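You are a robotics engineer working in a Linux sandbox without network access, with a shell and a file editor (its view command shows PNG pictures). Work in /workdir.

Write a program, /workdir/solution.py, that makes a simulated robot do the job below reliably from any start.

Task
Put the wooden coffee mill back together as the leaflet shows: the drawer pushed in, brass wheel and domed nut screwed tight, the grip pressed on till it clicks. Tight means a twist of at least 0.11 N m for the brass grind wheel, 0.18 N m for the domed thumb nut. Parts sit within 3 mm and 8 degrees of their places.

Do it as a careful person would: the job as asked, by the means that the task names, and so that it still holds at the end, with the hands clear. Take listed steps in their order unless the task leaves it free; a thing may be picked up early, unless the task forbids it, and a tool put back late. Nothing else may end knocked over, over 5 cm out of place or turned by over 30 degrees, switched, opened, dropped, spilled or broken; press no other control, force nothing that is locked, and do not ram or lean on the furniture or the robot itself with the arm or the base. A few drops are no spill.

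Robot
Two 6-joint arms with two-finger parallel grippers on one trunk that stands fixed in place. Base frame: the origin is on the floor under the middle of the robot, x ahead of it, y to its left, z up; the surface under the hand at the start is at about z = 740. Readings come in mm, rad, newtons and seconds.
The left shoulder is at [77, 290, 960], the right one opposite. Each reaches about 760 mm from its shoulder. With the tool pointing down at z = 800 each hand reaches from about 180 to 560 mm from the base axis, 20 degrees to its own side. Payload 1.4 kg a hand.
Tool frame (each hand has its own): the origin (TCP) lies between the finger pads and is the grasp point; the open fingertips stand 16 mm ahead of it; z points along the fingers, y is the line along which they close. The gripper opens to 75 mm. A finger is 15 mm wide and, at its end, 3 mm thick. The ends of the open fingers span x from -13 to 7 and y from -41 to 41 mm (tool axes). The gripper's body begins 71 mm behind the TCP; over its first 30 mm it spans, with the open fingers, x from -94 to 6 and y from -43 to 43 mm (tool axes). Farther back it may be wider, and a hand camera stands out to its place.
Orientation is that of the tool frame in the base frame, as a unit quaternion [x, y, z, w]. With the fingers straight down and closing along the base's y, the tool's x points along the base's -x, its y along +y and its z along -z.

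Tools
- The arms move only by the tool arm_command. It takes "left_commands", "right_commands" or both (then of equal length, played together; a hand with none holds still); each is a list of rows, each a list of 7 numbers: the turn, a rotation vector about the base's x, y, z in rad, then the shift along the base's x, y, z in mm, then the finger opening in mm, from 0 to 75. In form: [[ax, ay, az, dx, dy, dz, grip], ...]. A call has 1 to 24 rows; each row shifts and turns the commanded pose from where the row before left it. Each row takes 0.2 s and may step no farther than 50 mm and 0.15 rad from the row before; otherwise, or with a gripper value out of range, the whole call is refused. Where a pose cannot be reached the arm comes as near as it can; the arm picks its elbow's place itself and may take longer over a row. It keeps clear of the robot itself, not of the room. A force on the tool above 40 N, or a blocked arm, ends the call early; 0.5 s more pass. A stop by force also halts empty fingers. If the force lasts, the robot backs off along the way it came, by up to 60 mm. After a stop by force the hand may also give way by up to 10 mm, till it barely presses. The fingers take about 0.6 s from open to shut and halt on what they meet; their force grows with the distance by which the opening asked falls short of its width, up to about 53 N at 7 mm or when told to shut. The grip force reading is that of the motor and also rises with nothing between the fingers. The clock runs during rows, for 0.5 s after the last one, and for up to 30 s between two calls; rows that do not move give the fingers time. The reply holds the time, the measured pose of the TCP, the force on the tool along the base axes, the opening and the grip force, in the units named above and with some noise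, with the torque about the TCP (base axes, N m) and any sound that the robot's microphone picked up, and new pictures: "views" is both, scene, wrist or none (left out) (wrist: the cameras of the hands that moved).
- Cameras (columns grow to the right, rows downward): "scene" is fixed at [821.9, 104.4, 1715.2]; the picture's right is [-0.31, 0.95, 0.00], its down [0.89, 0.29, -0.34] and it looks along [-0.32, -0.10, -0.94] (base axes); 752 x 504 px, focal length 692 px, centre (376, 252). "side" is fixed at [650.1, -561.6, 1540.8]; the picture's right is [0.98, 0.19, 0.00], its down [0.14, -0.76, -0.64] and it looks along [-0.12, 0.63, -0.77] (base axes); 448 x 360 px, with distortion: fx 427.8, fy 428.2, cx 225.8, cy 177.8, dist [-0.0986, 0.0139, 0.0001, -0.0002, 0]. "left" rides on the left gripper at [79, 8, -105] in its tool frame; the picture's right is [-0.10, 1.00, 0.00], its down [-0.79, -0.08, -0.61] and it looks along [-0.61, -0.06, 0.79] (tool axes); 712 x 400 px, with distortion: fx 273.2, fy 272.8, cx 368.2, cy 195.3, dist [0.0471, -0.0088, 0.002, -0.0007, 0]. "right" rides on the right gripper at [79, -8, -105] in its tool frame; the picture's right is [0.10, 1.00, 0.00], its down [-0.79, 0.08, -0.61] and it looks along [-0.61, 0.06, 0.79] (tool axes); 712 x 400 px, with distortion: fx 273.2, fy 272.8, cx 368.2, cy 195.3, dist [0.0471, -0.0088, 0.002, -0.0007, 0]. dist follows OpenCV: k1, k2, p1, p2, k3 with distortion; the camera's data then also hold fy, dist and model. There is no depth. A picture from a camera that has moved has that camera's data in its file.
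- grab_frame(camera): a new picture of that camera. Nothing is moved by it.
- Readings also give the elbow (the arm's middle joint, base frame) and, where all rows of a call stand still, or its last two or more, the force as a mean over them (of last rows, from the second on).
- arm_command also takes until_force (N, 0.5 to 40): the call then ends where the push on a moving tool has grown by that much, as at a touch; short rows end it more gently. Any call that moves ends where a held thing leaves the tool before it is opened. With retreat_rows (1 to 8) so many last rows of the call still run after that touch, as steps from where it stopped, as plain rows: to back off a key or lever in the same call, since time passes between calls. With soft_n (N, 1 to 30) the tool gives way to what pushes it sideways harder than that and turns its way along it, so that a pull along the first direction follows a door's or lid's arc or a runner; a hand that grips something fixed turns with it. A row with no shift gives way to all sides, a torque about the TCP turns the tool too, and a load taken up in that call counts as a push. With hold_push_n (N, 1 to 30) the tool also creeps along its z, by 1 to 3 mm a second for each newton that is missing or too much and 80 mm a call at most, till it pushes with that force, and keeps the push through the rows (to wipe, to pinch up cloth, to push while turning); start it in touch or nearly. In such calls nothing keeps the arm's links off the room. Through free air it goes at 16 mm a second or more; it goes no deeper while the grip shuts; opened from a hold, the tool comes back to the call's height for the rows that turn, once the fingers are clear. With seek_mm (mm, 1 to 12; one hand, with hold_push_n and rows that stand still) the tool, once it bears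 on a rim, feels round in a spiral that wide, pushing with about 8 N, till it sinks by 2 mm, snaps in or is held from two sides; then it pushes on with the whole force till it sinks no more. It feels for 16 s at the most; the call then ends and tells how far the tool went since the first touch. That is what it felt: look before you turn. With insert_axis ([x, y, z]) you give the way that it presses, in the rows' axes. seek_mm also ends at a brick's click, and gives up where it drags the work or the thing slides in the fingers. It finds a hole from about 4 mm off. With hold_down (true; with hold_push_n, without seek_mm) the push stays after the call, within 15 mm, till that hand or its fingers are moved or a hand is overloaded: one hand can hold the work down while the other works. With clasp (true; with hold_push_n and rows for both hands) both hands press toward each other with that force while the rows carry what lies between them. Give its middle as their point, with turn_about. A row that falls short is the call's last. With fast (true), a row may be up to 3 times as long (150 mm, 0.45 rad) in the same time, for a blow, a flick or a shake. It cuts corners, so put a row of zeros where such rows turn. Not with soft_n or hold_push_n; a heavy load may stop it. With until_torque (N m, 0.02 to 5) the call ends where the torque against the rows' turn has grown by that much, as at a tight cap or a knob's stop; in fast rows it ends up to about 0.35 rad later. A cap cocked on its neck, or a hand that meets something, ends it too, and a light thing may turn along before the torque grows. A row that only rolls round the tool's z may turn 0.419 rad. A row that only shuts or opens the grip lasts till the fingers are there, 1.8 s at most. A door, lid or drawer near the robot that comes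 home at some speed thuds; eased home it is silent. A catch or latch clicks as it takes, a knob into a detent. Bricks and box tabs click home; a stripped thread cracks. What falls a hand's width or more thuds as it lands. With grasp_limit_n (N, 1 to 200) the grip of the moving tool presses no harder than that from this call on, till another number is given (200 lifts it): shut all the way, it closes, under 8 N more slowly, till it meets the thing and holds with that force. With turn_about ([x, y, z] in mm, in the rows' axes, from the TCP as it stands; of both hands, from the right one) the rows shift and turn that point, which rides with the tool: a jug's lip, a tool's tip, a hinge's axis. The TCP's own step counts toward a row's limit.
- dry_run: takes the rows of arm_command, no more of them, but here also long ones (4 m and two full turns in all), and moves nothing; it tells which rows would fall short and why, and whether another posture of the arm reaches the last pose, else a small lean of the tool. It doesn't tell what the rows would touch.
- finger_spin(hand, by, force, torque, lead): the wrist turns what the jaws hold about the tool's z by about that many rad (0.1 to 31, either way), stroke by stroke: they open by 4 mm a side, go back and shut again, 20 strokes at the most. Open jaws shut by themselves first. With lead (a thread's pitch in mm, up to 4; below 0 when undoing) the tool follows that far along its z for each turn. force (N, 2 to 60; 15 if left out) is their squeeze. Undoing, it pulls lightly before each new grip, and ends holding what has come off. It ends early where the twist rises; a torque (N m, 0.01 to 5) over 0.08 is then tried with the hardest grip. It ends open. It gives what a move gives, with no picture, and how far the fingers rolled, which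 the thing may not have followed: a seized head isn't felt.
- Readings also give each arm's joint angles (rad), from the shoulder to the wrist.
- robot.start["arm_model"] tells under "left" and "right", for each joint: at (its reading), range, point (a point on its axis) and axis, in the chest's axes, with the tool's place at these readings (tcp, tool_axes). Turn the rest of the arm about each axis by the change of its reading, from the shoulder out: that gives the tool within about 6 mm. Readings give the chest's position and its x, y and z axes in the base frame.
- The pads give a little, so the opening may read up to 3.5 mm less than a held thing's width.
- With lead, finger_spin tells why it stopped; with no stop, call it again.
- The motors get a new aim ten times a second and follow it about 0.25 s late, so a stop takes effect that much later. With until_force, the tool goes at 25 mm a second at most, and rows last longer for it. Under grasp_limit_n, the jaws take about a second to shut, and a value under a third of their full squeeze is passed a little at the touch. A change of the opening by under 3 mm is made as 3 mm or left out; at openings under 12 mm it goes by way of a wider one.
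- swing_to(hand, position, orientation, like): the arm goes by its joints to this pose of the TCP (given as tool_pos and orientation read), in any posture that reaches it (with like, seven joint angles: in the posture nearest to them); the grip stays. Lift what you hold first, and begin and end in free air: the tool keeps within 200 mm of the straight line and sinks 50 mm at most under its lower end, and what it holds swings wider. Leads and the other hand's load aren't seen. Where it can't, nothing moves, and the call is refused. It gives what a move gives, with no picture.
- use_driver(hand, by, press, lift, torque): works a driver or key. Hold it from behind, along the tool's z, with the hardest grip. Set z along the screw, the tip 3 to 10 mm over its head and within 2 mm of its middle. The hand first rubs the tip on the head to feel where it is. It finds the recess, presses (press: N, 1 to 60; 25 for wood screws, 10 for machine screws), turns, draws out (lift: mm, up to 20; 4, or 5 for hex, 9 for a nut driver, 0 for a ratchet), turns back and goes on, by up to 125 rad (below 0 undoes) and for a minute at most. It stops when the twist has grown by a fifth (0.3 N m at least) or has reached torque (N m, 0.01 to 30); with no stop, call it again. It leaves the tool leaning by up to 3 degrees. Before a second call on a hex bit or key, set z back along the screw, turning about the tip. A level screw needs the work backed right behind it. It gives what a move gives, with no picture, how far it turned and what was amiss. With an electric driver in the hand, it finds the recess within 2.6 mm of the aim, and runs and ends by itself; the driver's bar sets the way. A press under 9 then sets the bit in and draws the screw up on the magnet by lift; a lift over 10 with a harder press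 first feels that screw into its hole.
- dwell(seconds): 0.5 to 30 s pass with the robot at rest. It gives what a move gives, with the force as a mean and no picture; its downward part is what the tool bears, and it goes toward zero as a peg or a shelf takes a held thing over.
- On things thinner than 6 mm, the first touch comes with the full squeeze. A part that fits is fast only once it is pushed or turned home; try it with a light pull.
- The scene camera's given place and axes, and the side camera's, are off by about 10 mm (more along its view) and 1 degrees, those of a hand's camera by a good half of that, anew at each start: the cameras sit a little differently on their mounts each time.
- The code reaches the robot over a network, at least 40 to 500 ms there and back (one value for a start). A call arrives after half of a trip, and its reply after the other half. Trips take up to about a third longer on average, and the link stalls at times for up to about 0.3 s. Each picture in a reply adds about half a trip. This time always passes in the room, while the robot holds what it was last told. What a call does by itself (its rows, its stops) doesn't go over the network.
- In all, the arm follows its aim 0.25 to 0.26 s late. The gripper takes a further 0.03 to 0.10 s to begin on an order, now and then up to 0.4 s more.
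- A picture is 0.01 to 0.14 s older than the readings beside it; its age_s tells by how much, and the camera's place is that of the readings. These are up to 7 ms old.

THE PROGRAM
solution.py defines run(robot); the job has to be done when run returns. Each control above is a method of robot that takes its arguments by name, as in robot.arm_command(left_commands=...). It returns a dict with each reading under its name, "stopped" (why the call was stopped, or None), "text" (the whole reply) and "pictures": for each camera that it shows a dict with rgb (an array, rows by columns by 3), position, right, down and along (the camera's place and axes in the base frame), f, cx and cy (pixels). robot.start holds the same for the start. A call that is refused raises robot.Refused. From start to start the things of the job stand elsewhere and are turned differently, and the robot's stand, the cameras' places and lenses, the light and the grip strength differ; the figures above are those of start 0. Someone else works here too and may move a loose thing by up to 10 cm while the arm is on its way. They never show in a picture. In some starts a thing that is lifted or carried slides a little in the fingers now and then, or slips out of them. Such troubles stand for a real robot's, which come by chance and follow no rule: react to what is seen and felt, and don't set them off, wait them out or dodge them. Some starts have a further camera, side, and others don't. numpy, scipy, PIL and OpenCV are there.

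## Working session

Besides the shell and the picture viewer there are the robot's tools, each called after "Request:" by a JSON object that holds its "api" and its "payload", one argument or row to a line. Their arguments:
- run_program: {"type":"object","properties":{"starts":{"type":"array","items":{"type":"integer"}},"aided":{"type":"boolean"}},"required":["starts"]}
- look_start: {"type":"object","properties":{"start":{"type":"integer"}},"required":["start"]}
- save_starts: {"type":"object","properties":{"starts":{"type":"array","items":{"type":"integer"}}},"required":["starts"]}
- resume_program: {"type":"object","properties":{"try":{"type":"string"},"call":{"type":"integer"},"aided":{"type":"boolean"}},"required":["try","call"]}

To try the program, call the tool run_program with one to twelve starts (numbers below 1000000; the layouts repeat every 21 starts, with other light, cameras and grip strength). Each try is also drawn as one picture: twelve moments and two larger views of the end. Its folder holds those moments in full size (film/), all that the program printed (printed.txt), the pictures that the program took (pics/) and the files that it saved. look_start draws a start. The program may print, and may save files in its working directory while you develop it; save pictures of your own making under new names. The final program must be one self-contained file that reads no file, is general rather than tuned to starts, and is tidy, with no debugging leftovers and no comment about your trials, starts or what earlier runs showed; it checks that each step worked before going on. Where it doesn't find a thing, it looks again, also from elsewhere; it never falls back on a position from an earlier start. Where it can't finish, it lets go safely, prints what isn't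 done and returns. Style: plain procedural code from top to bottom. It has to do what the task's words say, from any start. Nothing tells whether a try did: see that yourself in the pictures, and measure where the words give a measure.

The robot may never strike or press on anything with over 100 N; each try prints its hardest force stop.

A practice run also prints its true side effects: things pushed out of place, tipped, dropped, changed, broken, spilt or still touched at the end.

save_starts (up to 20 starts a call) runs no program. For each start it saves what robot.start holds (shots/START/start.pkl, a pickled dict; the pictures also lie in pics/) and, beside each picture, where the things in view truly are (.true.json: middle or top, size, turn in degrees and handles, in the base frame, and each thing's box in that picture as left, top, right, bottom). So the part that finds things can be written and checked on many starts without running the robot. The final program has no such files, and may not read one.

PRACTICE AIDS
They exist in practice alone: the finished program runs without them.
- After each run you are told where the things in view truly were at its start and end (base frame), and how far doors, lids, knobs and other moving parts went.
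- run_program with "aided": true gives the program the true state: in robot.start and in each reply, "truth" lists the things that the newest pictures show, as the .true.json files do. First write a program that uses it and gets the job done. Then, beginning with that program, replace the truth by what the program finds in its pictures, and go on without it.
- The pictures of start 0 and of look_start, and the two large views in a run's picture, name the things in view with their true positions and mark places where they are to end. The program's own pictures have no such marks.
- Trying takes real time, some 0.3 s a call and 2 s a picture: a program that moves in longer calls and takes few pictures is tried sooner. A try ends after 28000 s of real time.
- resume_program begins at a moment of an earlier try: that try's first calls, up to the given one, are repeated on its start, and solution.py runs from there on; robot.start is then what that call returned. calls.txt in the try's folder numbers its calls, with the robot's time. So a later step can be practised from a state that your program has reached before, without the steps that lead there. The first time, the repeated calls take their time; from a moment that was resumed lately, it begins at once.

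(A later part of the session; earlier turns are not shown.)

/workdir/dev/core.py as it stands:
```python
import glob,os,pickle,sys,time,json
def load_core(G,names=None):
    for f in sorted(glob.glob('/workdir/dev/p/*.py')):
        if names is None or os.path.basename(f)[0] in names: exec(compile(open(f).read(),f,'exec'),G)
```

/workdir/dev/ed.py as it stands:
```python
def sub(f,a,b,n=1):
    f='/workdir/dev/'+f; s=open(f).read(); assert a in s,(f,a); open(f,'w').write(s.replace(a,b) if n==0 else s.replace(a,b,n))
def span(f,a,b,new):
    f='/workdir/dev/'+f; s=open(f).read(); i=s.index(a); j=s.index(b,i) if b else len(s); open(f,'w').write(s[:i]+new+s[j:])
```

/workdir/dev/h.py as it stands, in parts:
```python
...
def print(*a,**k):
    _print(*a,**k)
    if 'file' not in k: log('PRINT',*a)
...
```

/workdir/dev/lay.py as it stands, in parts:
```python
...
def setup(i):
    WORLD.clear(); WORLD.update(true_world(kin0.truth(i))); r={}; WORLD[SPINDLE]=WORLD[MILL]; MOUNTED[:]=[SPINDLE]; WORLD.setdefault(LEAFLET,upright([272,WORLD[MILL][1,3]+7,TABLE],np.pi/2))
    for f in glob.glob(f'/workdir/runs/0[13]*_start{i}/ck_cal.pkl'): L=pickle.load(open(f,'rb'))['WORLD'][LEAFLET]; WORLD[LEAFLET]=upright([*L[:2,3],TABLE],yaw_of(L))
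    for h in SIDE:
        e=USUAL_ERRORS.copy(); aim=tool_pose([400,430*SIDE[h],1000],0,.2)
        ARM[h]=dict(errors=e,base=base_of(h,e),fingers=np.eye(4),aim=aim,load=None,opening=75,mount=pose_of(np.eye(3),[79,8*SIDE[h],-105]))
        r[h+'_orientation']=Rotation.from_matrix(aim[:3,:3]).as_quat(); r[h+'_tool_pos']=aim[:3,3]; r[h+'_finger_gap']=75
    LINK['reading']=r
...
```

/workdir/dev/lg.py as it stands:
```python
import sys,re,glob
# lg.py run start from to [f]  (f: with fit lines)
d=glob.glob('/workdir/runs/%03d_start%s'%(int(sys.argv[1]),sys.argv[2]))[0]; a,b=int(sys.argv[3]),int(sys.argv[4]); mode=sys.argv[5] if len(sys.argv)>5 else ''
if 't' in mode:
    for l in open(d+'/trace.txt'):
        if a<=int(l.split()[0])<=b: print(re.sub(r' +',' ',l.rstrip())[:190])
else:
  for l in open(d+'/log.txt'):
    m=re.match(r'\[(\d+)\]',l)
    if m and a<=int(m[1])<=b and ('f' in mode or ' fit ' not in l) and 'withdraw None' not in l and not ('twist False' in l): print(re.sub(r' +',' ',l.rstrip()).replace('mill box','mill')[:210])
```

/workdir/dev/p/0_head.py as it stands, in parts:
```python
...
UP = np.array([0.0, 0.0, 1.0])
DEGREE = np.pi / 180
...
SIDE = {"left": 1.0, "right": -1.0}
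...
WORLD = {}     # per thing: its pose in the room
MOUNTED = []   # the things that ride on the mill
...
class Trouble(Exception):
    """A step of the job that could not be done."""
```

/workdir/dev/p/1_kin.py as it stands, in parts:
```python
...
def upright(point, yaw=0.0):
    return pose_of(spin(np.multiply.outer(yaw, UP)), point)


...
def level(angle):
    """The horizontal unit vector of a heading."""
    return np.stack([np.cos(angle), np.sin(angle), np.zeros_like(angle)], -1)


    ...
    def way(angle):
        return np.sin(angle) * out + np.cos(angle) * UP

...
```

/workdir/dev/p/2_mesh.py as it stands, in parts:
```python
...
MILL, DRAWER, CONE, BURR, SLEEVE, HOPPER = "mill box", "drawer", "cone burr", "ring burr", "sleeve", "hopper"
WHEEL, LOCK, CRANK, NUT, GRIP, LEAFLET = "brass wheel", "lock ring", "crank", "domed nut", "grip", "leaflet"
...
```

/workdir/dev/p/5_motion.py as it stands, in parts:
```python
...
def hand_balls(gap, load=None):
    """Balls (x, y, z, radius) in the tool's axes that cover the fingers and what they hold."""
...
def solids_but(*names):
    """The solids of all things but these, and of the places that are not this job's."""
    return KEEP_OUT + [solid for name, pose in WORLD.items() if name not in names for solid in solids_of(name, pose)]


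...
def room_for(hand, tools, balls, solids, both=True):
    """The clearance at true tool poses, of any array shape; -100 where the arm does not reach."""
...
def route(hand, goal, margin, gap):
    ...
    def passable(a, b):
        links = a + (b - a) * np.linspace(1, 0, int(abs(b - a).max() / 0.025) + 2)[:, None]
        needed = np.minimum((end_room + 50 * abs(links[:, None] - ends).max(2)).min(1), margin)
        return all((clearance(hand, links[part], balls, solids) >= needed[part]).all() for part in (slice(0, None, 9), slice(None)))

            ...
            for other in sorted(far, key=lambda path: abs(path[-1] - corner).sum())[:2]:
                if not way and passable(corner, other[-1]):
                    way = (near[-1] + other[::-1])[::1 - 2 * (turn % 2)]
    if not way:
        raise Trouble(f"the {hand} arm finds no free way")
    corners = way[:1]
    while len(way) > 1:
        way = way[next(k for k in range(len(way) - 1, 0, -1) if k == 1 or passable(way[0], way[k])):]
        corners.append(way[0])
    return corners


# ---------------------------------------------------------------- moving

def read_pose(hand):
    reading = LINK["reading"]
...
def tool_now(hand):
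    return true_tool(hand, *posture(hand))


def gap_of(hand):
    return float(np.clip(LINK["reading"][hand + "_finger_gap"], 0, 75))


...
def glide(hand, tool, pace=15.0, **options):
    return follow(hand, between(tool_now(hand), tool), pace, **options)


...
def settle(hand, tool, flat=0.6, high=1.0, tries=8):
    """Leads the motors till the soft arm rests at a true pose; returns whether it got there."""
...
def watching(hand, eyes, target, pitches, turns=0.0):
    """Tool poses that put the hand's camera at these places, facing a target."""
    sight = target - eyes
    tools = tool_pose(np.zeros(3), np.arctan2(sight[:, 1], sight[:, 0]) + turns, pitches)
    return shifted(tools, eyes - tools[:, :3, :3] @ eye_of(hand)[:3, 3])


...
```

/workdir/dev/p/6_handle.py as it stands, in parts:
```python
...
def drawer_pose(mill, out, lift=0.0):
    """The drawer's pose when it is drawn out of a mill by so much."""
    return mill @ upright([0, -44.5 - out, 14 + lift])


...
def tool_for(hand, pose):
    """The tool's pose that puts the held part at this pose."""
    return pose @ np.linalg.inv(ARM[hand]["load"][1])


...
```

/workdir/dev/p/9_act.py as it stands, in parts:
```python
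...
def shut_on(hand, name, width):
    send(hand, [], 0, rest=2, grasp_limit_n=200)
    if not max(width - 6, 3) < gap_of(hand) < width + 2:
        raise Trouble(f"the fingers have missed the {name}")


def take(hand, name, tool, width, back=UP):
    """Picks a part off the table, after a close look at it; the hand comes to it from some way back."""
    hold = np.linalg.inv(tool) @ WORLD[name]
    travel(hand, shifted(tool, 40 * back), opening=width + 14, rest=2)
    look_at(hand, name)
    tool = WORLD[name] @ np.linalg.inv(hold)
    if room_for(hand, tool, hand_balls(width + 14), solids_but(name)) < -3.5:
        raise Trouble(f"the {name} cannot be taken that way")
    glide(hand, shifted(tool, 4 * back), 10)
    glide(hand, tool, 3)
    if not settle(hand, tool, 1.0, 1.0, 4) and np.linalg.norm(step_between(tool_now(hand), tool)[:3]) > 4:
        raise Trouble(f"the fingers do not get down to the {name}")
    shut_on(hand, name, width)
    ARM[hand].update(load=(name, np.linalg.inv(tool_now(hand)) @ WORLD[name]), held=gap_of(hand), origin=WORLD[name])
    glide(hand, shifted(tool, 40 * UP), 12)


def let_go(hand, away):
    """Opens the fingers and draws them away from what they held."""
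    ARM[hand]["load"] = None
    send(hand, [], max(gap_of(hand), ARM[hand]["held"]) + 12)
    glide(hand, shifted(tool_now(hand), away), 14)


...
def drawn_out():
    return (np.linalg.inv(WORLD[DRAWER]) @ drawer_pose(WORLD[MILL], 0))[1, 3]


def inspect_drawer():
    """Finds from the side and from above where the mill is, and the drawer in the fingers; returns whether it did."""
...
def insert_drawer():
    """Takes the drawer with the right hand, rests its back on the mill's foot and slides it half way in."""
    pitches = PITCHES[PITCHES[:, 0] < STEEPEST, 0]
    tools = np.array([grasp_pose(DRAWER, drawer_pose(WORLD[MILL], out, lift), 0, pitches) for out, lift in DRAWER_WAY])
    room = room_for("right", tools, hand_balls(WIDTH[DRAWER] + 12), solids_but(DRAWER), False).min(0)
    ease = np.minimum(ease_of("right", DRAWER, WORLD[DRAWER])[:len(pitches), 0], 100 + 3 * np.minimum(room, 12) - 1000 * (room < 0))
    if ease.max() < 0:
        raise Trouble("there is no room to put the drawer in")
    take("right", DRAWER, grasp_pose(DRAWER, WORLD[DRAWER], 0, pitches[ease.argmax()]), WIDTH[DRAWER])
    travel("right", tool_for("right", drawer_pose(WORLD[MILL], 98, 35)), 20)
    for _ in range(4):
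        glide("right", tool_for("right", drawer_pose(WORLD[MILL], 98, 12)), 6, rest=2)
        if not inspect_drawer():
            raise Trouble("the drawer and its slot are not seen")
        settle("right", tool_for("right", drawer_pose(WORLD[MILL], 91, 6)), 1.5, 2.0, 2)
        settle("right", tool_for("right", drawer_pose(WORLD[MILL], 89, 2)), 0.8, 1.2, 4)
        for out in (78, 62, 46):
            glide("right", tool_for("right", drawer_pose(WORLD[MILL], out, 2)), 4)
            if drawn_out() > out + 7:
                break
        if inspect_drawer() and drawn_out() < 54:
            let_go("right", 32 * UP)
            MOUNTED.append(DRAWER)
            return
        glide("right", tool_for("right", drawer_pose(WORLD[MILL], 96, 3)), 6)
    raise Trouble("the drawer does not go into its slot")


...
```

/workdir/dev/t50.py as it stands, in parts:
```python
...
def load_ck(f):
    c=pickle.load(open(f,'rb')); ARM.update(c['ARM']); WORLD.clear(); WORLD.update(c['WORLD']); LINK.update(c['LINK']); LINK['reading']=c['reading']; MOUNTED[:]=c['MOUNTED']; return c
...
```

```bash
cd /workdir/dev; python3 lg.py 53 39 140 185 t | cut -c1-170
```

```text
143 settle g r 3 t 300.2 [ 519.4 -126.6 799.2] hd 12 p 56 lag [-3. -2.4 -0.5] 0.9 F [-0.7 0. 0.2] gap 28.9 51.5
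144 settle g r 3 t 301.4 [ 517.8 -125. 792.8] hd 12 p 56 lag [-2.6 -2.2 -1.8] 0.9 F [ 0.4 -0.5 0.2] gap 28.9 50.8
145 settle g r 2 t 302.5 [ 517. -123.4 790.6] hd 12 p 56 lag [-2.2 -2.1 -1.1] 0.9 F [-0.7 0.1 -1.1] gap 28.9 51.7
146 follow glide r 7 t 304.6 [ 517. -116.6 792. ] hd 11 p 56 lag [-2.6 -5.5 -3.4] 1.3 F [-0.2 -1.3 0.3] gap 28.9 51.5
147 follow glide r 8 t 306.8 [ 516.9 -114.7 792.5] hd 9 p 56 lag [ 0.8 -18.5 -2.5] 3.5 F [-0.5 -3.5 1.1] gap 28.9 50.7
151 follow glide r 10 t 310.3 [ 519.2 -128.1 792.9] hd 13 p 56 lag [-4.1 -0.8 -5.7] 1.3 F [ 0.1 0.2 -0.9] gap 28.9 50.9
152 follow glide r 7 t 312.3 [ 519.9 -130.4 801.4] hd 12 p 56 lag [-5.1 -1.4 -7.2] 1.6 F [-0.6 0.5 -0.7] gap 28.9 51.5
156 settle g r 4 t 314.6 [ 519.7 -124.4 798.3] hd 12 p 57 lag [-2. -0.9 -0.7] 1.1 F [-0.5 0.2 -0.9] gap 28.9 50.9
157 settle g r 2 t 315.7 [ 519.2 -124.5 794.2] hd 12 p 57 lag [-0.6 -0.5 -0.6] 0.9 F [-1.4 -0.5 -0.4] gap 28.9 51.2
158 settle g r 3 t 316.9 [ 516.6 -123.2 789.5] hd 12 p 56 lag [-0.9 -1.6 -1.1] 0.7 F [ 0.6 0.1 -0.4] gap 28.9 51.4
159 follow glide r 7 t 319.0 [ 515.4 -116.3 789.9] hd 12 p 56 lag [-4.7 -5.9 -5.9] 2.0 F [-0.4 -1.4 0.3] gap 28.9 51.0
160 follow glide r 8 t 321.2 [ 513.5 -114.7 790.3] hd 10 p 56 lag [ -3.4 -19.4 -5.2] 3.7 F [-5. -7.3 4.8] gap 28.9 51.1
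164 follow glide r 10 t 324.6 [ 517.8 -128.7 791. ] hd 12 p 56 lag [-3.6 -1.3 -7.7] 1.6 F [ 0.6 0.5 -1. ] gap 28.9 50.5
165 follow travel r 15 t 328.1 [ 629.3 -200.7 959.4] hd -1 p 82 lag [-0.3 1. -5.1] 0.9 F [-0.9 -0.5 0.1] gap 0.0 34.6
166 follow travel r 21 t 333.0 [ 390.6 -398.8 1020.2] hd 0 p 20 lag [ 0.6 0.9 -2.5] 0.2 F [-0.3 -0.2 -0.1] gap 0.0 34.3
168 follow travel l 13 t 336.8 [ 471.9 331. 1009.9] hd -40 p 24 lag [1.3 1.8 0.1] 0.1 F [-0.4 0.8 0.7] gap 74.4 0.1
170 follow travel l 14 t 340.4 [ 471.1 262.1 1006.8] hd -0 p 24 lag [ 1.3 1.6 -3.4] 0.6 F [ 0.2 -0.3 0.3] gap 74.4 0.0
172 follow travel l 11 t 343.5 [ 400.3 122.9 1008.3] hd -0 p 24 lag [ 1.7 1. -1.7] 0.7 F [-0.3 -0.6 0.5] gap 74.4 0.1
174 follow travel l 19 t 348.2 [ 421.2 172.2 1008.2] hd -70 p 24 lag [ 0.3 1.3 -1.8] 0.2 F [ 0.6 -0.4 0.2] gap 74.4 0.1
176 follow travel l 15 t 352.0 [ 391.4 400.4 1018.7] hd -0 p 20 lag [ 2.1 -0.7 -1.4] 0.6 F [0.6 0.4 0.4] gap 74.4 0.0
177 follow travel r 12 t 355.5 [ 468.4 -328.7 1010.4] hd 40 p 24 lag [-2.2 -0.1 0.6] 0.4 F [-0.4 -0.6 -0.7] gap 74.7 0.1
179 follow travel r 14 t 359.1 [ 471. -261. 1009.9] hd 0 p 24 lag [ 1.2 -0.9 -0.5] 0.2 F [ 0.9 -0.8 0. ] gap 74.7 0.1
181 follow travel r 11 t 362.2 [ 400.2 -121.3 1009.3] hd -0 p 24 lag [ 1.8 0. -0.6] 0.3 F [ 0.8 -0.1 -0.5] gap 74.7 0.0
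183 follow travel r 19 t 366.9 [ 420.7 -168.7 1009.9] hd 70 p 24 lag [0.2 1. 0. ] 0.1 F [-1.2 -0.4 0.3] gap 74.7 0.0
185 follow travel r 15 t 370.7 [ 391.2 -397.9 1021. ] hd 0 p 20 lag [1.7 2.2 1. ] 0.3 F [1.2 0.3 1.6] gap 74.7 0.1
```

```bash
cd /workdir/dev; sed -n 60,122p p/2_mesh.py
```

```text
def box(x, y, low, high, at=(0, 0), rounding=0.0):
    """A solid to keep clear of: its pose, its half sizes and the radius of its upright edges."""
    return upright([*at, (low + high) / 2]), np.array([x, y, (high - low) / 2]), rounding


def post(radius, low, high, at=(0, 0)):
    return box(radius, radius, low, high, at, radius)


MILL, DRAWER, CONE, BURR, SLEEVE, HOPPER = "mill box", "drawer", "cone burr", "ring burr", "sleeve", "hopper"
WHEEL, LOCK, CRANK, NUT, GRIP, LEAFLET = "brass wheel", "lock ring", "crank", "domed nut", "grip", "leaflet"
SPINDLE, PIN, SPOKES = "spindle", "crank pin", "hopper spokes"
PARTS = [DRAWER, CONE, BURR, SLEEVE, HOPPER, WHEEL, LOCK, CRANK, NUT, GRIP]  # in the leaflet's order
ROUND = [CONE, BURR, SLEEVE, WHEEL, LOCK, NUT, GRIP, SPINDLE, PIN]
THROW = np.array([77.5, 0.0, 0.0])
PIN_PROFILE = [(0, 0), (9.1, 0), (9.1, 7.4), (2.8, 7.4), (2.8, 20.5), (1.8, 22), (0, 22)]
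SPOKE_SOLIDS = [slab([(15, 3.8, 44), (15, 3.8, 48.8)], x) for x in (-24, 24)]

# Each thing's origin is at the middle of its foot; the crank's is under its hub, the drawer's behind its front.
SHAPES = {
    MILL: model(slab([(62.3, 62.3, 2.5), (64, 64, 4.2), (64, 64, 12.6), (62, 62, 14.6)]), slab([(52, 52, 14.6), (52, 52, 79)]),
                slab([(56.6, 56.6, 79), (57.6, 57.6, 80), (57.6, 57.6, 84), (56.6, 56.6, 85)]), ring(26.6, 28.5, 85, 90),
                lathe([(0, 85), (4.7, 85), (4.7, 152.6), (3.7, 153.6), (0, 153.6)], sides=24),
                slab([(29, 0.05, 14.6), (29, 0.05, 53.2)], y=-52.05), slab([(25.5, 0.05, 57.7), (25.5, 0.05, 74.3)], y=-52.3)),
    SPINDLE: model(lathe([(0, 153.6), (2.6, 153.6), (2.6, 189), (1.6, 190), (0, 190)], sides=24), spacing=1),
    DRAWER: model(loft([(0, 0, 0, 0, 0), (-26, 26, 0, 76.5, 0), (-26, 26, 0, 76.5, 32.6), (-22.3, 22.3, 0, 72.8, 32.6),
                        (-22.3, 22.3, 0, 72.8, 3), (0, 0, 0, 0, 3)]), slab([(27.5, 3.65, 0), (27.5, 3.65, 37.9)], y=-3.65),
                  lathe([(0, 0), (4.5, 0), (4.5, 11), (9.8, 11), (9.8, 22), (0, 22)],
                        pose_of(spin([np.pi / 2, 0, 0]), [0, -7.3, 20.5]))),
    CONE: model(lathe([(5.1, 0), (15.1, 0), (15.1, 3.8), (10.9, 14.4), (8.9, 14.4), (8.9, 26), (5.1, 26), (5.1, 0)])),
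    BURR: model(lathe([(16.4, 0), (22, 0), (22, 18.5), (20.7, 19.8), (16.4, 19.8), (16.4, 0)])),
    SLEEVE: model(ring(5.15, 8, 0, 22)),
    HOPPER: model(lathe([(23, 0), (26, 0), (26, 17), (42, 33), (42, 48.8), (39, 48.8), (39, 34), (23, 18), (23, 0)], sides=48),
                  ring(5.4, 10, 41, 48.8), *SPOKE_SOLIDS),
    SPOKES: model(*SPOKE_SOLIDS),
    WHEEL: model(ring(5, 15.5, 0, 12.4)),
    LOCK: model(ring(3.2, 11.9, 0, 8.2)),
    CRANK: model(ring(3, 11, 0, 16), slab([(30, 6.6, 0), (30, 6.6, 7.5)], 39), lathe(PIN_PROFILE, upright(THROW))),
    PIN: model(lathe(PIN_PROFILE), spacing=1),
    NUT: model(lathe([(0, 0), (12.8, 0), (12.8, 13.5), (12, 13.5), (9.3, 18.7), (6.2, 20.8), (0, 21.5)])),
    GRIP: model(lathe([(0, 0), (11, 0), (11, 20.6), (14.4, 22.3), (14.6, 28.3), (13.9, 31.5), (7.1, 37), (0, 37.2)])),
    LEAFLET: model(loft([(0, 0, -93, -93, 2), (-210, 210, -96, -90, 2), (-210, 210, 55, 61, 264), (0, 0, 58, 58, 264)]), spacing=4),
}
FINGERS = {side: model(finger(side)) for side in (1, -1)}

SOLIDS = {
    MILL: [box(64, 64, 0, 15), box(52, 52, 15, 79), box(58, 58, 79, 85), post(28.5, 85, 90), post(4.8, 85, 154)],
    SPINDLE: [post(2.8, 154, 190)], PIN: [],
    DRAWER: [box(28, 3.7, 0, 38, (0, -3.7)), box(10, 11, 10, 31, (0, -18)), box(26, 38, 0, 3, (0, 38)), box(26, 2, 0, 33, (0, 74.5)),
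             box(2, 38, 0, 33, (-24, 38)), box(2, 38, 0, 33, (24, 38))],
    CONE: [post(15, 0, 8), post(13, 8, 15), post(9, 15, 26)], BURR: [post(22, 0, 20)], SLEEVE: [post(8, 0, 22)],
    HOPPER: [post(26, 0, 20), post(42, 25, 49)], WHEEL: [post(16, 0, 12)], LOCK: [post(12, 0, 8)],
    CRANK: [post(11, 0, 16), box(39, 7, 0, 8, (39, 0)), post(9.5, 0, 8, THROW[:2]), post(3, 8, 22, THROW[:2])],
    NUT: [post(13, 0, 21.5)], GRIP: [post(11, 0, 21), post(14.5, 21, 37)],
    LEAFLET: [(pose_of(spin([-30 * DEGREE, 0, 0]), [0, -17.5, 133]), np.array([210, 3, 152]), 0.0),
              box(210, 96, 0, 6), box(30, 50, 0, 170, (0, 48))],
}
# Places that are not this job's: the robot's own trunk and the neighbouring work places with their leaflets.
KEEP_OUT = [box(150, 230, 0, 900), box(190, 300, TABLE, TABLE + 22, (570, -625)), box(190, 200, TABLE, TABLE + 45, (570, -715)),
            box(400, 200, TABLE, TABLE + 270, (500, 830)),
            *((upright([261, -620, TABLE], np.pi / 2) @ pose, half + 4, 0.0) for pose, half, _ in SOLIDS[LEAFLET])]
WEIGHT = {DRAWER: 0.9, CONE: 0.5, BURR: 0.9, HOPPER: 1.3, WHEEL: 0.6, CRANK: 0.5, NUT: 0.5}
EXTENT = {name: np.linalg.norm(shape["points"], axis=1).max() for name, shape in SHAPES.items()}
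```

```bash
cd /workdir/runs; for d in 047* 048* 049* 053*; do echo $d $(grep -a " drawer \[" $d/log.txt | grep -av "take\|home" | sed 's/.*TRUE drawer//; s/| mill.*//; s/yaw//; s/tilt/t/; s/  */ /g' | tr '\n' ';' | cut -c1-200); done
```

```text
047_start1 [ 3.3 -143.4 28. ] 0.0 t 0 ; [ -0.5 -93.2 15. ] -1.0 t 0 ; [ -0.1 -44.4 14. ] 0.0 t 0 ; [ -0.2 -44.7 14. ] 0.0 t 0 ;
047_start11
047_start12 [ -0.5 -145.8 29. ] 0.0 t 0 ; [ -0.7 -91.5 14. ] 0.0 t 0 ; [ -0.4 -44.2 14. ] 0.0 t 0 ; [ -0.4 -44.2 14. ] 0.0 t 0 ;
047_start15 [ 3.2 -143.7 28. ] 0.0 t 0 ; [ 0.3 -93.8 14. ] 0.0 t 0 ; [ -1.1 -44.2 14. ] 0.0 t 0 ; [ -0.8 -45. 14. ] 0.0 t 0 ;
047_start2 [ 3.6 -143.5 28. ] 1.0 t 1 ; [ 0.5 -91.9 16. ] 1.0 t 1 ; [ -0.8 -43.8 14. ] 0.0 t 0 ; [ -0.8 -43.8 14. ] 0.0 t 0 ;
047_start3 [ 4.5 -143.5 28. ] 0.0 t 1 ; [ 1. -94.8 14. ] 0.0 t 1 ; [ -0. -44.2 14. ] 0.0 t 0 ; [ -0.4 -44.8 14. ] 0.0 t 0 ;
047_start4 [ 2.3 -144.1 28. ] 0.0 t 0 ; [ 0.6 -92.5 15. ] 0.0 t 2 ; [ -0.1 -43.8 14. ] 0.0 t 0 ; [ -0.8 -44.6 14. ] 0.0 t 0 ;
047_start5 [ 1.1 -144.6 26. ] 0.0 t 0 ; [ 0. -91.8 15. ] 0.0 t 0 ; [ -1.1 -44.2 14. ] 0.0 t 0 ; [ -1.1 -44.2 14. ] 0.0 t 0 ;
047_start7 [ 3.3 -144.4 28. ] 0.0 t 0 ; [ 0.7 -93.4 14. ] 0.0 t 1 ; [ -1.1 -44.2 14. ] 0.0 t 0 ; [ -0.9 -43.8 14. ] 0.0 t 0 ;
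047_start9 [ 5.5 -145.6 28. ] 1.0 t 1 ; [ 2. -94.2 14. ] 1.0 t 0 ; [ -1.2 -44.6 14. ] 0.0 t 0 ; [ -1.2 -44.6 14. ] 0.0 t 0 ;
048_start3
049_start11 [ -0.1 -143.2 28. ] 0.0 t 0 ; [ -0.5 -91.8 15. ] 0.0 t 1 ; [ -1.2 -43.5 14. ] 0.0 t 0 ; [ -1.2 -43.5 14. ] 0.0 t 0 ;
049_start14 [ 1.7 -145.4 29. ] 0.0 t 0 ; [ 2.2 -93. 15. ] 2.0 t 0 ; [ 0. -43.3 14. ] 0.0 t 0 ; [ -0.3 -45. 14. ] 0.0 t 0 ;
049_start16 [ 0.5 -141.7 20. ] 0.0 t 0 ; [ -2. -94.2 14. ] -1.0 t 1 ; [ -1.5 -44.2 14. ] -1.0 t 0 ; [ -1.5 -44.2 14. ] -1.0 t 0 ;
049_start17 [ 2.5 -145.1 27. ] 0.0 t 0 ; [ 0.9 -92.7 14. ] 0.0 t 1 ; [ -0.6 -44.5 14. ] 0.0 t 0 ; [ -0.6 -44.5 14. ] 0.0 t 0 ;
049_start18 [ 3.5 -144. 28. ] 0.0 t 1 ; [ 0. -93.6 14. ] 0.0 t 1 ; [ -0.7 -43.8 14. ] 0.0 t 0 ; [ 0.2 -44.7 14. ] 0.0 t 0 ;
049_start19 [ 1.3 -145.2 28. ] -1.0 t 1 ; [ 0.2 -91.9 15. ] 0.0 t 0 ; [ -0.8 -43. 14. ] 0.0 t 0 ; [ -0.6 -44.7 14. ] 0.0 t 0 ;
049_start2 [ 3. -142.9 25. ] 0.0 t 0 ; [ -0.2 -93.9 15. ] -1.0 t 1 ; [ 0.3 -44.2 14. ] 0.0 t 0 ; [ 0.3 -44.2 14. ] 0.0 t 0 ;
049_start4 [ 2. -143.1 29. ] 0.0 t 0 ; [ 0.2 -92.5 14. ] -1.0 t 0 ; [ -1. -44.2 14. ] 0.0 t 0 ; [ -0.5 -44.6 14. ] 0.0 t 0 ;
049_start7 [ 6.3 -143.9 29. ] 0.0 t 1 ; [ 1.8 -92.5 14. ] 1.0 t 1 ; [ 0.2 -43.7 14. ] 0.0 t 0 ; [ -0.1 -45. 14. ] 0.0 t 0 ;
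053_start21 [ 2.4 -143.1 24. ] 1.0 t 0 ; [ 0.7 -95.7 14. ] 0.0 t 1 ; [ -0.7 -45.1 14. ] 0.0 t 0 ; [ -0.3 -45.1 14. ] 1.0 t 0 ; [ -0.1 -45. 14. ] 0.0 t 0 ;
053_start22 [ 5.7 -144.4 28. ] 1.0 t 1 ; [ 1.5 -94.9 14. ] 1.0 t 0 ; [ -0.7 -43.6 14. ] 0.0 t 0 ; [ -0.2 -43.7 14. ] 0.0 t 0 ;
053_start24 [ 2.9 -144.8 29. ] 0.0 t 0 ; [ 0.6 -92.6 14. ] 0.0 t 0 ; [ -1.4 -44.1 14. ] 0.0 t 0 ; [ -0.4 -44.8 14. ] 0.0 t 0 ;
053_start26 [ 2. -145.5 27. ] 0.0 t 1 ; [ 0.4 -91.2 14. ] 0.0 t 1 ; [ 0.9 -44.7 14. ] 0.0 t 0 ; [ 0.9 -44.7 14. ] 0.0 t 0 ;
053_start27 [ 2.8 -144.3 28. ] 1.0 t 0 ; [ 1.5 -92.7 14. ] 1.0 t 0 ; [ -0.9 -44.6 14. ] 0.0 t 0 ; [ -1.1 -43.6 14. ] 0.0 t 0 ;
053_start29 [ 1.9 -142.6 29. ] 0.0 t 0 ; [ 0.7 -94.3 14. ] 1.0 t 1 ; [ -0.9 -44.7 14. ] 0.0 t 0 ; [ 0. -44.8 14. ] 0.0 t 0 ;
053_start30 [ 1.4 -146.4 28. ] 0.0 t 0 ; [ 2.2 -92.5 14. ] 1.0 t 0 ; [ -0.2 -44.7 14. ] 0.0 t 0 ; [ -0.5 -43.8 14. ] 0.0 t 0 ;
053_start31 [ -1.1 -134.7 27. ] 0.0 t 0 ; [ -1.3 -93.2 16. ] 0.0 t 1 ; [ -1.4 -44.2 14. ] -1.0 t 0 ; [ -0.1 -45. 14. ] -1.0 t 0 ;
053_start34 [ 3.7 -145.2 28. ] 1.0 t 0 ; [ 0.6 -92.8 14. ] 1.0 t 1 ; [ -1.1 -44.2 14. ] 0.0 t 0 ; [ -1.1 -44.2 14. ] 0.0 t 0 ;
053_start39 [ 3.1 -143.4 23. ] 0.0 t 1 ; [ 5.1 -127.7 14. ] -4.0 t 8 ; [ -0.9 -140.3 23. ] 1.0 t 4 ; [ 4.1 -127.5 14. ] -4.0 t 2 ; [ 0.7 -140.8 26. ] 0.0 t 1 ; [ 3.1 -127.3 14. ] -4.0 t 2 ; [ 1.6 -141. 26. ] 0.0
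```

```bash
cd /workdir/dev; cat > x.py <<'E'
from ed import *
sub('p/5_motion.py','''        corners.append(way[0])
    return corners
''','''        corners.append(way[0])
    for k, share in ((k, share) for share in (0.6, 0.4, 0.4, 0.2, 0.2) for k in range(1, len(corners) - 1)):
        pulled = corners[k] + share * ((corners[k - 1] + corners[k + 1]) / 2 - corners[k])
        if passable(corners[k - 1], pulled) and passable(corners[k + 1], pulled):
            corners[k] = pulled
    return corners
''')
sub('p/9_act.py','if not max(width - 6, 3) < gap_of(hand) < width + 2:','if not max(width - 6, 3) < gap_of(hand) < width + 2 + 35 * abs(tool_now(hand)[2, 1]):')
sub('p/9_act.py','held=gap_of(hand), origin','held=min(gap_of(hand), width), origin')
span('p/9_act.py','    for _ in range(4):\n        glide("right", tool_for("right", drawer_pose(WORLD[MILL], 98, 12))','    raise Trouble("the drawer does not go into its slot")','''    # The wrist yields so that a push swings the drawer's back outward: it finds the slot best from the near side.
    for aside in (-1, -2.5, -4, 0.5):
        glide("right", tool_for("right", drawer_pose(WORLD[MILL], 98, 12)), 6, rest=2)
        if not inspect_drawer():
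            raise Trouble("the drawer and its slot are not seen")
        slot = WORLD[MILL] @ upright([aside, 0, 0])
        settle("right", tool_for("right", drawer_pose(slot, 91, 6)), 1.5, 2.0, 2)
        settle("right", tool_for("right", drawer_pose(slot, 89, 2)), 0.8, 1.2, 4)
        for out in (78, 62, 46):
            glide("right", tool_for("right", drawer_pose(slot if out > 70 else WORLD[MILL], out, 2)), 4)
            if drawn_out() > out + 7:
                break
        if inspect_drawer() and drawn_out() < 54:
            let_go("right", 32 * UP)
            MOUNTED.append(DRAWER)
            return
        glide("right", tool_for("right", drawer_pose(WORLD[MILL], 96, 3)), 6)
''')
E
python3 x.py; python3 t71.py | tail -10; cd ../runs/053_start21;  grep -an "PRINT\|CK " log.txt | cut -c1-150
```

```text
5 2.8019047034497246 0.8717515468597412
4 2.8610338818704726 1.535390853881836
4 3.014176503084847 1.974686622619629
4 2.6961688782601945 0.7429087162017822
4 2.6591543884101236 0.4977738857269287
4 2.7783856582574735 0.9349157810211182
4 2.7383253579735842 1.8320050239562988
4 2.7256409026273154 1.0342178344726562
3 2.7631831266235536 0.4587209224700928
4 2.6751815353139916 1.3398182392120361
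49:[78] CK cal call 78 t 173.9 cpu 41
119:[109] PRINT The domed nut is not seen on the table.
134:[130] PRINT Trying again, as the drawer cannot be taken that way.
204:[162] PRINT The domed nut is not seen on the table.
245:[237] CK drawer call 237 t 614.5 cpu 202
314:[268] PRINT The domed nut is not seen on the table.
318:[274] PRINT Trying again, as the cone burr is not where it was.
397:[300] PRINT Trying again, as the right hand finds no place to watch from.
434:[342] CK cone_burr call 342 t 925.1 cpu 354
508:[404] CK ring_burr call 404 t 1081.9 cpu 398
546:[444] CK sleeve call 444 t 1164.5 cpu 401
579:[483] CK hopper call 483 t 1239.6 cpu 406
621:[579] CK brass_wheel call 579 t 1587.2 cpu 414
655:[616] CK lock_ring call 616 t 1659.4 cpu 420
705:[661] CK crank call 661 t 1758.7 cpu 431
717:[674] PRINT    [674] STOP stopped in row 3 (right hand): the held thing left the tool; the commanded pose is now the measured one
719:[674] PRINT Trying again, as the domed nut slipped out of the fingers.
802:[798] CK domed_nut call 798 t 2245.6 cpu 533
836:[843] CK grip call 843 t 2333.0 cpu 542
838:[844] PRINT DONE 844
```

```bash
cd /workdir/dev; python3 lg.py 53 21 70 345 | cut -c1-190 | grep -v overlook | head -90; python3 - <<'E'
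from lay import *
setup(0)
for n in WORLD: print(n,WORLD[n][:2,3],end='; ')
E
```

```text
[76] cands hopper 1 | 0.32 0.66 [ 445. -236.] 0
[76] cands drawer 1 | 0.43 0.72 [743. -94.] 0 | 0.21 0.49 [748. -74.] 0
[76] cands ring burr 1 | 0.39 0.78 [ 440. -139.] 0
[76] cands crank 1 | 0.51 0.88 [518. 154.] 0 | 0.19 0.55 [525. 168.] 0
[76] cands brass wheel 1 | 0.54 0.93 [428. 92.] 0
[76] cands lock ring 1 | 0.32 0.72 [397. 278.] 0 | 0.15 0.61 [ 640. -380.] 0
[76] cands grip 1 | 0.31 0.76 [492. 253.] 0
[76] cands cone burr 1 | 0.18 0.42 [618. -12.] 0
[76] cands domed nut 1
[76] cands sleeve 1 | 0.43 0.82 [ 673. -112.] 0
[77] survey errors [ 1.1 220.7 0.8 0.7 0.9 1. 0.9 0.8 -1. 1.4]
[78] CK cal call 78 t 173.9 cpu 41
[97] cands domed nut 1
[97] cands domed nut 8 | 0.21 0.53 [ 330. -403.] 90 | 0.17 0.45 [ 433. -411.] 90 | 0.16 0.41 [ 332. -416.] 90
[102] cands domed nut 2
[103] examined domed nut False TRUE [619.0, -1.0, 751.0] tilt 0 yaw 74.0
[108] cands domed nut 2
[109] examined domed nut False TRUE [619.0, -1.0, 751.0] tilt 0 yaw 74.0
[109] PRINT The domed nut is not seen on the table.
[109] shift [-15. 0.] -32
[114] shut at [70.1 0.5 72.4]
[127] shifted [-1.9 1.4] 0.2 TRUE mill [0. 0. 0.] yaw 0.0 tilt 0 | mill [486. -15.] 70.0 0
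[127] take drawer right hd -12 p 55 [ 737.7 -117. 740. ] lean 0 cpu 114
[130] PRINT Trying again, as the drawer cannot be taken that way.
[150] cands domed nut 1
[150] cands domed nut 8 | 0.17 0.39 [ 437. -409.] 90 | 0.16 0.38 [ 336. -410.] 90
[155] cands domed nut 2
[156] examined domed nut False TRUE [619.0, -1.0, 751.0] tilt 0 yaw 74.0
[161] cands domed nut 2
[162] examined domed nut False TRUE [619.0, -1.0, 751.0] tilt 0 yaw 74.0
[162] PRINT The domed nut is not seen on the table.
[162] take drawer right hd -14 p 58 [ 740. -116.7 740. ] lean 0 cpu 194
[168] shut at [21.7 3.8 40.9]
[170] took drawer gap 7.0
[176] put down [ 680. -240. 740.]
[177] take drawer right hd 19 p 43 [ 680. -240.2 740.4] lean 0 cpu 195
[182] shut at [18.1 15.2 25.6]
[184] took drawer gap 29.0
[189] drawer [ 1.1 -141.7 24.8] yaw 0.1 lean 0.3 TRUE drawer [ 2.4 -143.1 24. ] yaw 1.0 tilt 0 | mill [486. -15.] 70.0 0
[195] unsettled [-1.3 -1. -1.9]
[201] drawer [ -0. -92.4 15.2] yaw -0.4 lean 0.8 TRUE drawer [ 0.7 -95.7 14. ] yaw 0.0 tilt 1 | mill [486. -15.] 70.0 0
[211] drawer out 28.4 right TRUE drawer [ -0.7 -45.1 14. ] yaw 0.0 tilt 0 | mill [486. -15.] 70.0 0
[218] drawer out -3.7 right TRUE drawer [ -0.3 -45.1 14. ] yaw 1.0 tilt 0 | mill [486. -15.] 70.0 0
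[219] home [ 0. -40.8 14. ] yaw 0.0 lean 0.0 TRUE drawer [ -0.3 -45.1 14. ] yaw 1.0 tilt 0 | mill [486. -15.] 70.0 0
[220] shift [14.9 1. ] 33
[224] shut at [69.8 0.4 72.9]
[234] shifted [-1.2 -1. ] -1.0 TRUE mill [0. 0. 0.] yaw 0.0 tilt 0 | mill [501. -17.] 101.0 0
[236] drawer out -0.4 scene TRUE drawer [ -0.1 -45. 14. ] yaw 0.0 tilt 0 | mill [501. -17.] 101.0 0
[237] CK drawer call 237 t 614.5 cpu 202
[256] cands domed nut 1
[256] cands domed nut 8 | 0.16 0.40 [ 435. -410.] 90 | 0.16 0.44 [ 332. -418.] 0 | 0.15 0.42 [ 437. -412.] 90
[261] cands domed nut 2
[262] examined domed nut False TRUE [619.0, -1.0, 751.0] tilt 0 yaw 74.0
[267] cands domed nut 2
[268] examined domed nut False TRUE [619.0, -1.0, 751.0] tilt 0 yaw 74.0
[268] PRINT The domed nut is not seen on the table.
[268] take cone burr right hd 35 p 34 [617.1 -10.9 740. ] lean 0 cpu 253
[274] PRINT Trying again, as the cone burr is not where it was.
[294] cands cone burr 1 | 0.20 0.61 [ 484. -185.] 0 | 0.18 0.42 [618. -6.] 0 | 0.18 0.43 [618. -10.] 106
[294] cands cone burr 8 | 0.20 0.44 [618. -5.] 0 | 0.19 0.38 [620. -7.] 106 | 0.18 0.41 [612. -2.] 106 | 0.17 0.41 [618. -5.] 0
[299] cands cone burr 2 | 0.28 0.71 [ 484. -185.] 0 | 0.15 0.41 [ 529. -380.] 106
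[300] examined cone burr True [ 484. -184.7 752.9] 0 TRUE [485.0, -179.0, 753.0] tilt 0 yaw 116.0
[300] cands domed nut 1 | 0.28 0.61 [619. -7.] 90 | 0.23 0.51 [619. -11.] 0 | 0.18 0.38 [619. -14.] 180
[300] cands domed nut 8 | 0.40 0.80 [620. -7.] 0 | 0.39 0.80 [620. -7.] 0 | 0.36 0.80 [620. -7.] 0 | 0.31 0.64 [612. 1.] 180
[300] PRINT Trying again, as the right hand finds no place to watch from.
[301] take cone burr right hd 50 p 31 [ 483.5 -185.4 740. ] lean 0 cpu 351
[312] unsettled [ 0.9 0.5 -0.1]
[312] shut at [11.6 0.5 29. ]
[314] took cone burr gap 15.7
[314] ease 102
[320] hold [ 0.5 -3.8 204.1] yaw -119.9 lean 1.1 tip [0.2 0.1]
[323] unsettled [-0.2 0.2 2. ]
[336] lower True [ 0.8 -0.9 86.5] yaw -119.9 lean 0.3 TRUE cone burr [ 0.8 -1.2 85. ] yaw -3.0 tilt 1 | mill [501. -17.] 101.0 0
[341] seated cone burr 1.7 [ 1.1 -0.2 86.7] yaw -120.0 lean 1.0 TRUE cone burr [ 0.8 -1.2 85. ] yaw -3.0 tilt 0 | mill [501. -17.] 101.0 0
[342] CK cone_burr call 342 t 925.1 cpu 354
mill box [503. -16.]; cone burr [ 523. -135.]; ring burr [ 442. -133.]; sleeve [ 674. -105.]; hopper [ 447. -230.]; lock ring [395. 284.]; crank [497.6 126.8]; drawer [ 739.1 -109.1]; brass wheel [427.  97.]; domed nut [619.  -1.]; grip [489. 257.]; leaflet [271.2  71.4]; spindle [503. -16.]; 
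```

```bash
cd /workdir/runs; for n in hopper drawer "ring burr" crank "brass wheel" "lock ring" grip "cone burr" "domed nut" sleeve; do echo -n "$n: "; for d in 047* 049* 053*; do grep -a -m1 "cands $n 1" $d/log.txt | awk -F'|' '{split($2,a," "); printf "%s/%s ", substr(a[1],3), substr(a[2],3)}'; done; echo; done; ls 053_start21/pics | sed -n '1,6p;66,84p' | tr '\n' ' '
```

```text
hopper: 35/70 41/79 38/76 32/74 29/66 31/66 40/70 38/72 42/81 32/66 35/74 40/78 38/75 42/78 39/73 37/73 34/68 42/78 41/77 
drawer: 46/71 46/74 41/69 26/52 39/67 42/73 48/75 41/79 54/80 43/72 42/79 42/77 38/76 40/72 41/75 39/63 43/78 46/79 42/70 
ring burr: 56/90 52/84 47/83 48/84 51/85 49/78 52/83 46/79 54/83 39/78 51/81 50/88 52/90 55/92 52/86 45/82 43/84 51/89 47/83 
crank: 65/93 56/91 51/88 45/76 57/89 57/89 54/88 58/92 53/90 51/88 64/91 50/72 62/88 59/92 62/91 36/61 54/86 64/90 63/89 
brass wheel: 51/89 57/91 44/88 49/91 48/86 50/94 58/92 45/93 53/95 54/93 50/89 53/91 53/95 53/95 45/93 55/92 49/93 52/93 51/94 
lock ring: 52/86 47/84 43/87 46/79 54/90 58/92 57/94 48/95 55/94 32/72 59/94 52/83 60/97 52/87 54/88 46/77 54/91 54/95 57/87 
grip: 48/89 37/77 38/84 35/77 33/83 34/78 50/83 51/93 40/91 31/76 40/88 46/92 49/90 45/85 39/84 48/94 38/79 48/92 44/79 
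cone burr: 42/86 51/82 38/85 47/81 52/91 45/83 39/78 43/86 41/91 18/42 31/81 40/83 46/87 44/88 32/83 46/79 33/81 37/91 40/80 
domed nut: 43/82 39/85 36/78 24/57 25/64 37/84 48/89 38/87 37/86 / 34/81 39/84 23/51 42/87 38/84 45/85 34/87 49/88 27/66 
sleeve: 42/82 45/85 34/86 32/64 43/79 34/80 40/81 40/78 37/85 43/82 44/84 40/76 52/91 46/90 41/81 45/84 41/79 47/83 48/88 
000_left.json 000_left.png 000_right.json 000_right.png 000_scene.json 000_scene.png 077_right.png 080_right.json 080_right.png 082_right.json 082_right.png 085_right.json 085_right.png 087_right.json 087_right.png 090_right.json 090_right.png 092_right.json 092_right.png 094_scene.json 094_scene.png 095_scene.json 095_scene.png 097_scene.json 097_scene.png 
```

```bash
cd /workdir/runs/053_start21; ls pics | grep scene.png | head; python3 - <<'E'
import cv2,glob,numpy as np
fs=sorted(glob.glob('pics/*_scene.png'))
a=cv2.imread(fs[0]); b=cv2.imread(fs[2]); print(fs[:3])
cv2.imwrite('/workdir/v/a.png',np.hstack([cv2.resize(x[100:400,100:560],None,fx=1.6,fy=1.6,interpolation=cv2.INTER_CUBIC) for x in (a,b)]))
E
```

```text
000_scene.png
006_scene.png
094_scene.png
095_scene.png
097_scene.png
125_scene.png
131_scene.png
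152_scene.png
157_scene.png
183_scene.png
['pics/000_scene.png', 'pics/006_scene.png', 'pics/094_scene.png']
```

View /workdir/v/a.png

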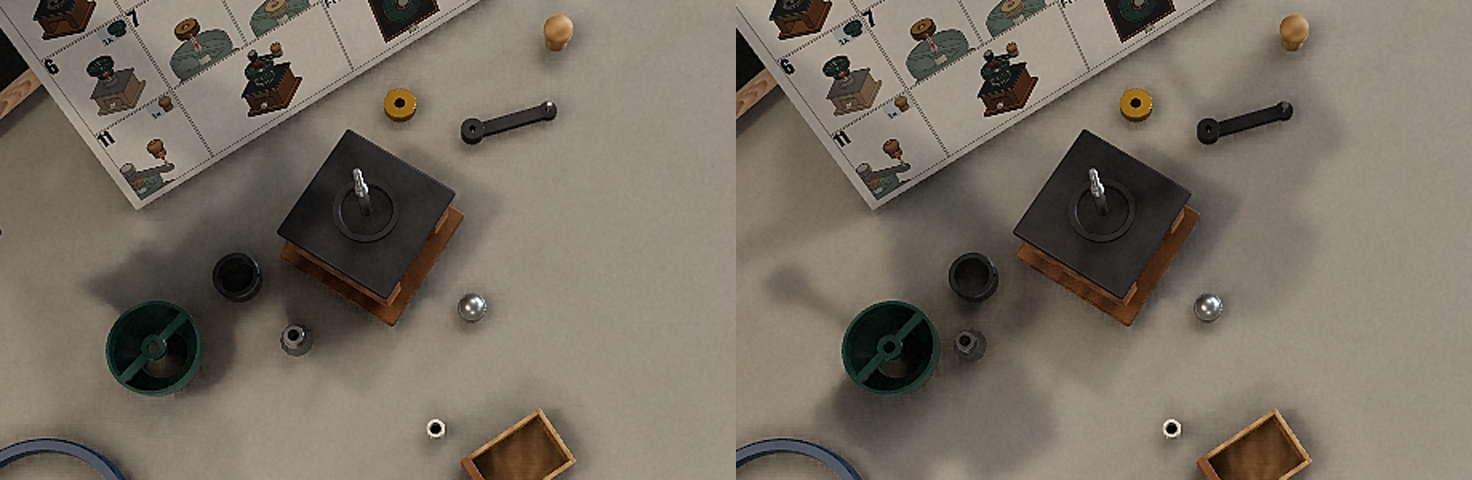

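```bash
cd /workdir/dev; cat > t72.py <<'E'
from lay import *; import sys
from t50 import load_ck
load_ck('/workdir/runs/053_start21/ck_drawer.pkl')
WORLD[CONE]=upright([484,-185,740]); WORLD[NUT]=upright([620,-7,740])
def probe(hand,target,depth,across,slope,far=280):
    random = np.random.default_rng(2)
    bearings, slopes = random.uniform(-np.pi, np.pi, 2000), slope + random.uniform(-12, 23, 2000) * DEGREE
    distances = random.uniform(190, far, 2000)
    eyes = target + distances[:, None] * (np.sin(slopes)[:, None] * UP - np.cos(slopes)[:, None] * level(bearings))
    tools = watching(hand, eyes, target, np.pi / 2 - slopes - random.uniform(18, 40, 2000) * DEGREE)
    room = room_for(hand, tools, hand_balls(75), solids_but())
    return (room>-100).sum(),(room>10).sum(),(room>20).sum()
for p in ([620,-7],[660,0],[700,0],[700,-100],[740,-100],[760,-200],[700,-300],[400,-100],[380,-250],[450,-380]):
  print(p,[probe(h,np.r_[p,751.],0,.7,45*DEGREE,far) for far in (280,360) for h in SIDE])
E
python3 t72.py
```

```text
[620, -7] [(np.int64(27), np.int64(4), np.int64(2)), (np.int64(57), np.int64(1), np.int64(0)), (np.int64(66), np.int64(31), np.int64(18)), (np.int64(107), np.int64(36), np.int64(15))]
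[660, 0] [(np.int64(4), np.int64(2), np.int64(0)), (np.int64(11), np.int64(3), np.int64(1)), (np.int64(24), np.int64(15), np.int64(11)), (np.int64(35), np.int64(23), np.int64(7))]
[700, 0] [(np.int64(0), np.int64(0), np.int64(0)), (np.int64(2), np.int64(1), np.int64(0)), (np.int64(4), np.int64(2), np.int64(2)), (np.int64(10), np.int64(6), np.int64(4))]
[700, -100] [(np.int64(0), np.int64(0), np.int64(0)), (np.int64(10), np.int64(9), np.int64(5)), (np.int64(0), np.int64(0), np.int64(0)), (np.int64(36), np.int64(33), np.int64(26))]
[740, -100] [(np.int64(0), np.int64(0), np.int64(0)), (np.int64(0), np.int64(0), np.int64(0)), (np.int64(0), np.int64(0), np.int64(0)), (np.int64(8), np.int64(8), np.int64(6))]
[760, -200] [(np.int64(0), np.int64(0), np.int64(0)), (np.int64(0), np.int64(0), np.int64(0)), (np.int64(0), np.int64(0), np.int64(0)), (np.int64(10), np.int64(8), np.int64(7))]
[700, -300] [(np.int64(0), np.int64(0), np.int64(0)), (np.int64(49), np.int64(43), np.int64(33)), (np.int64(0), np.int64(0), np.int64(0)), (np.int64(87), np.int64(78), np.int64(68))]
[400, -100] [(np.int64(434), np.int64(142), np.int64(59)), (np.int64(1154), np.int64(843), np.int64(634)), (np.int64(423), np.int64(161), np.int64(94)), (np.int64(1117), np.int64(845), np.int64(698))]
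[380, -250] [(np.int64(36), np.int64(19), np.int64(10)), (np.int64(1171), np.int64(982), np.int64(813)), (np.int64(72), np.int64(40), np.int64(28)), (np.int64(1121), np.int64(951), np.int64(814))]
[450, -380] [(np.int64(0), np.int64(0), np.int64(0)), (np.int64(1175), np.int64(1062), np.int64(948)), (np.int64(0), np.int64(0), np.int64(0)), (np.int64(1137), np.int64(1025), np.int64(932))]
```

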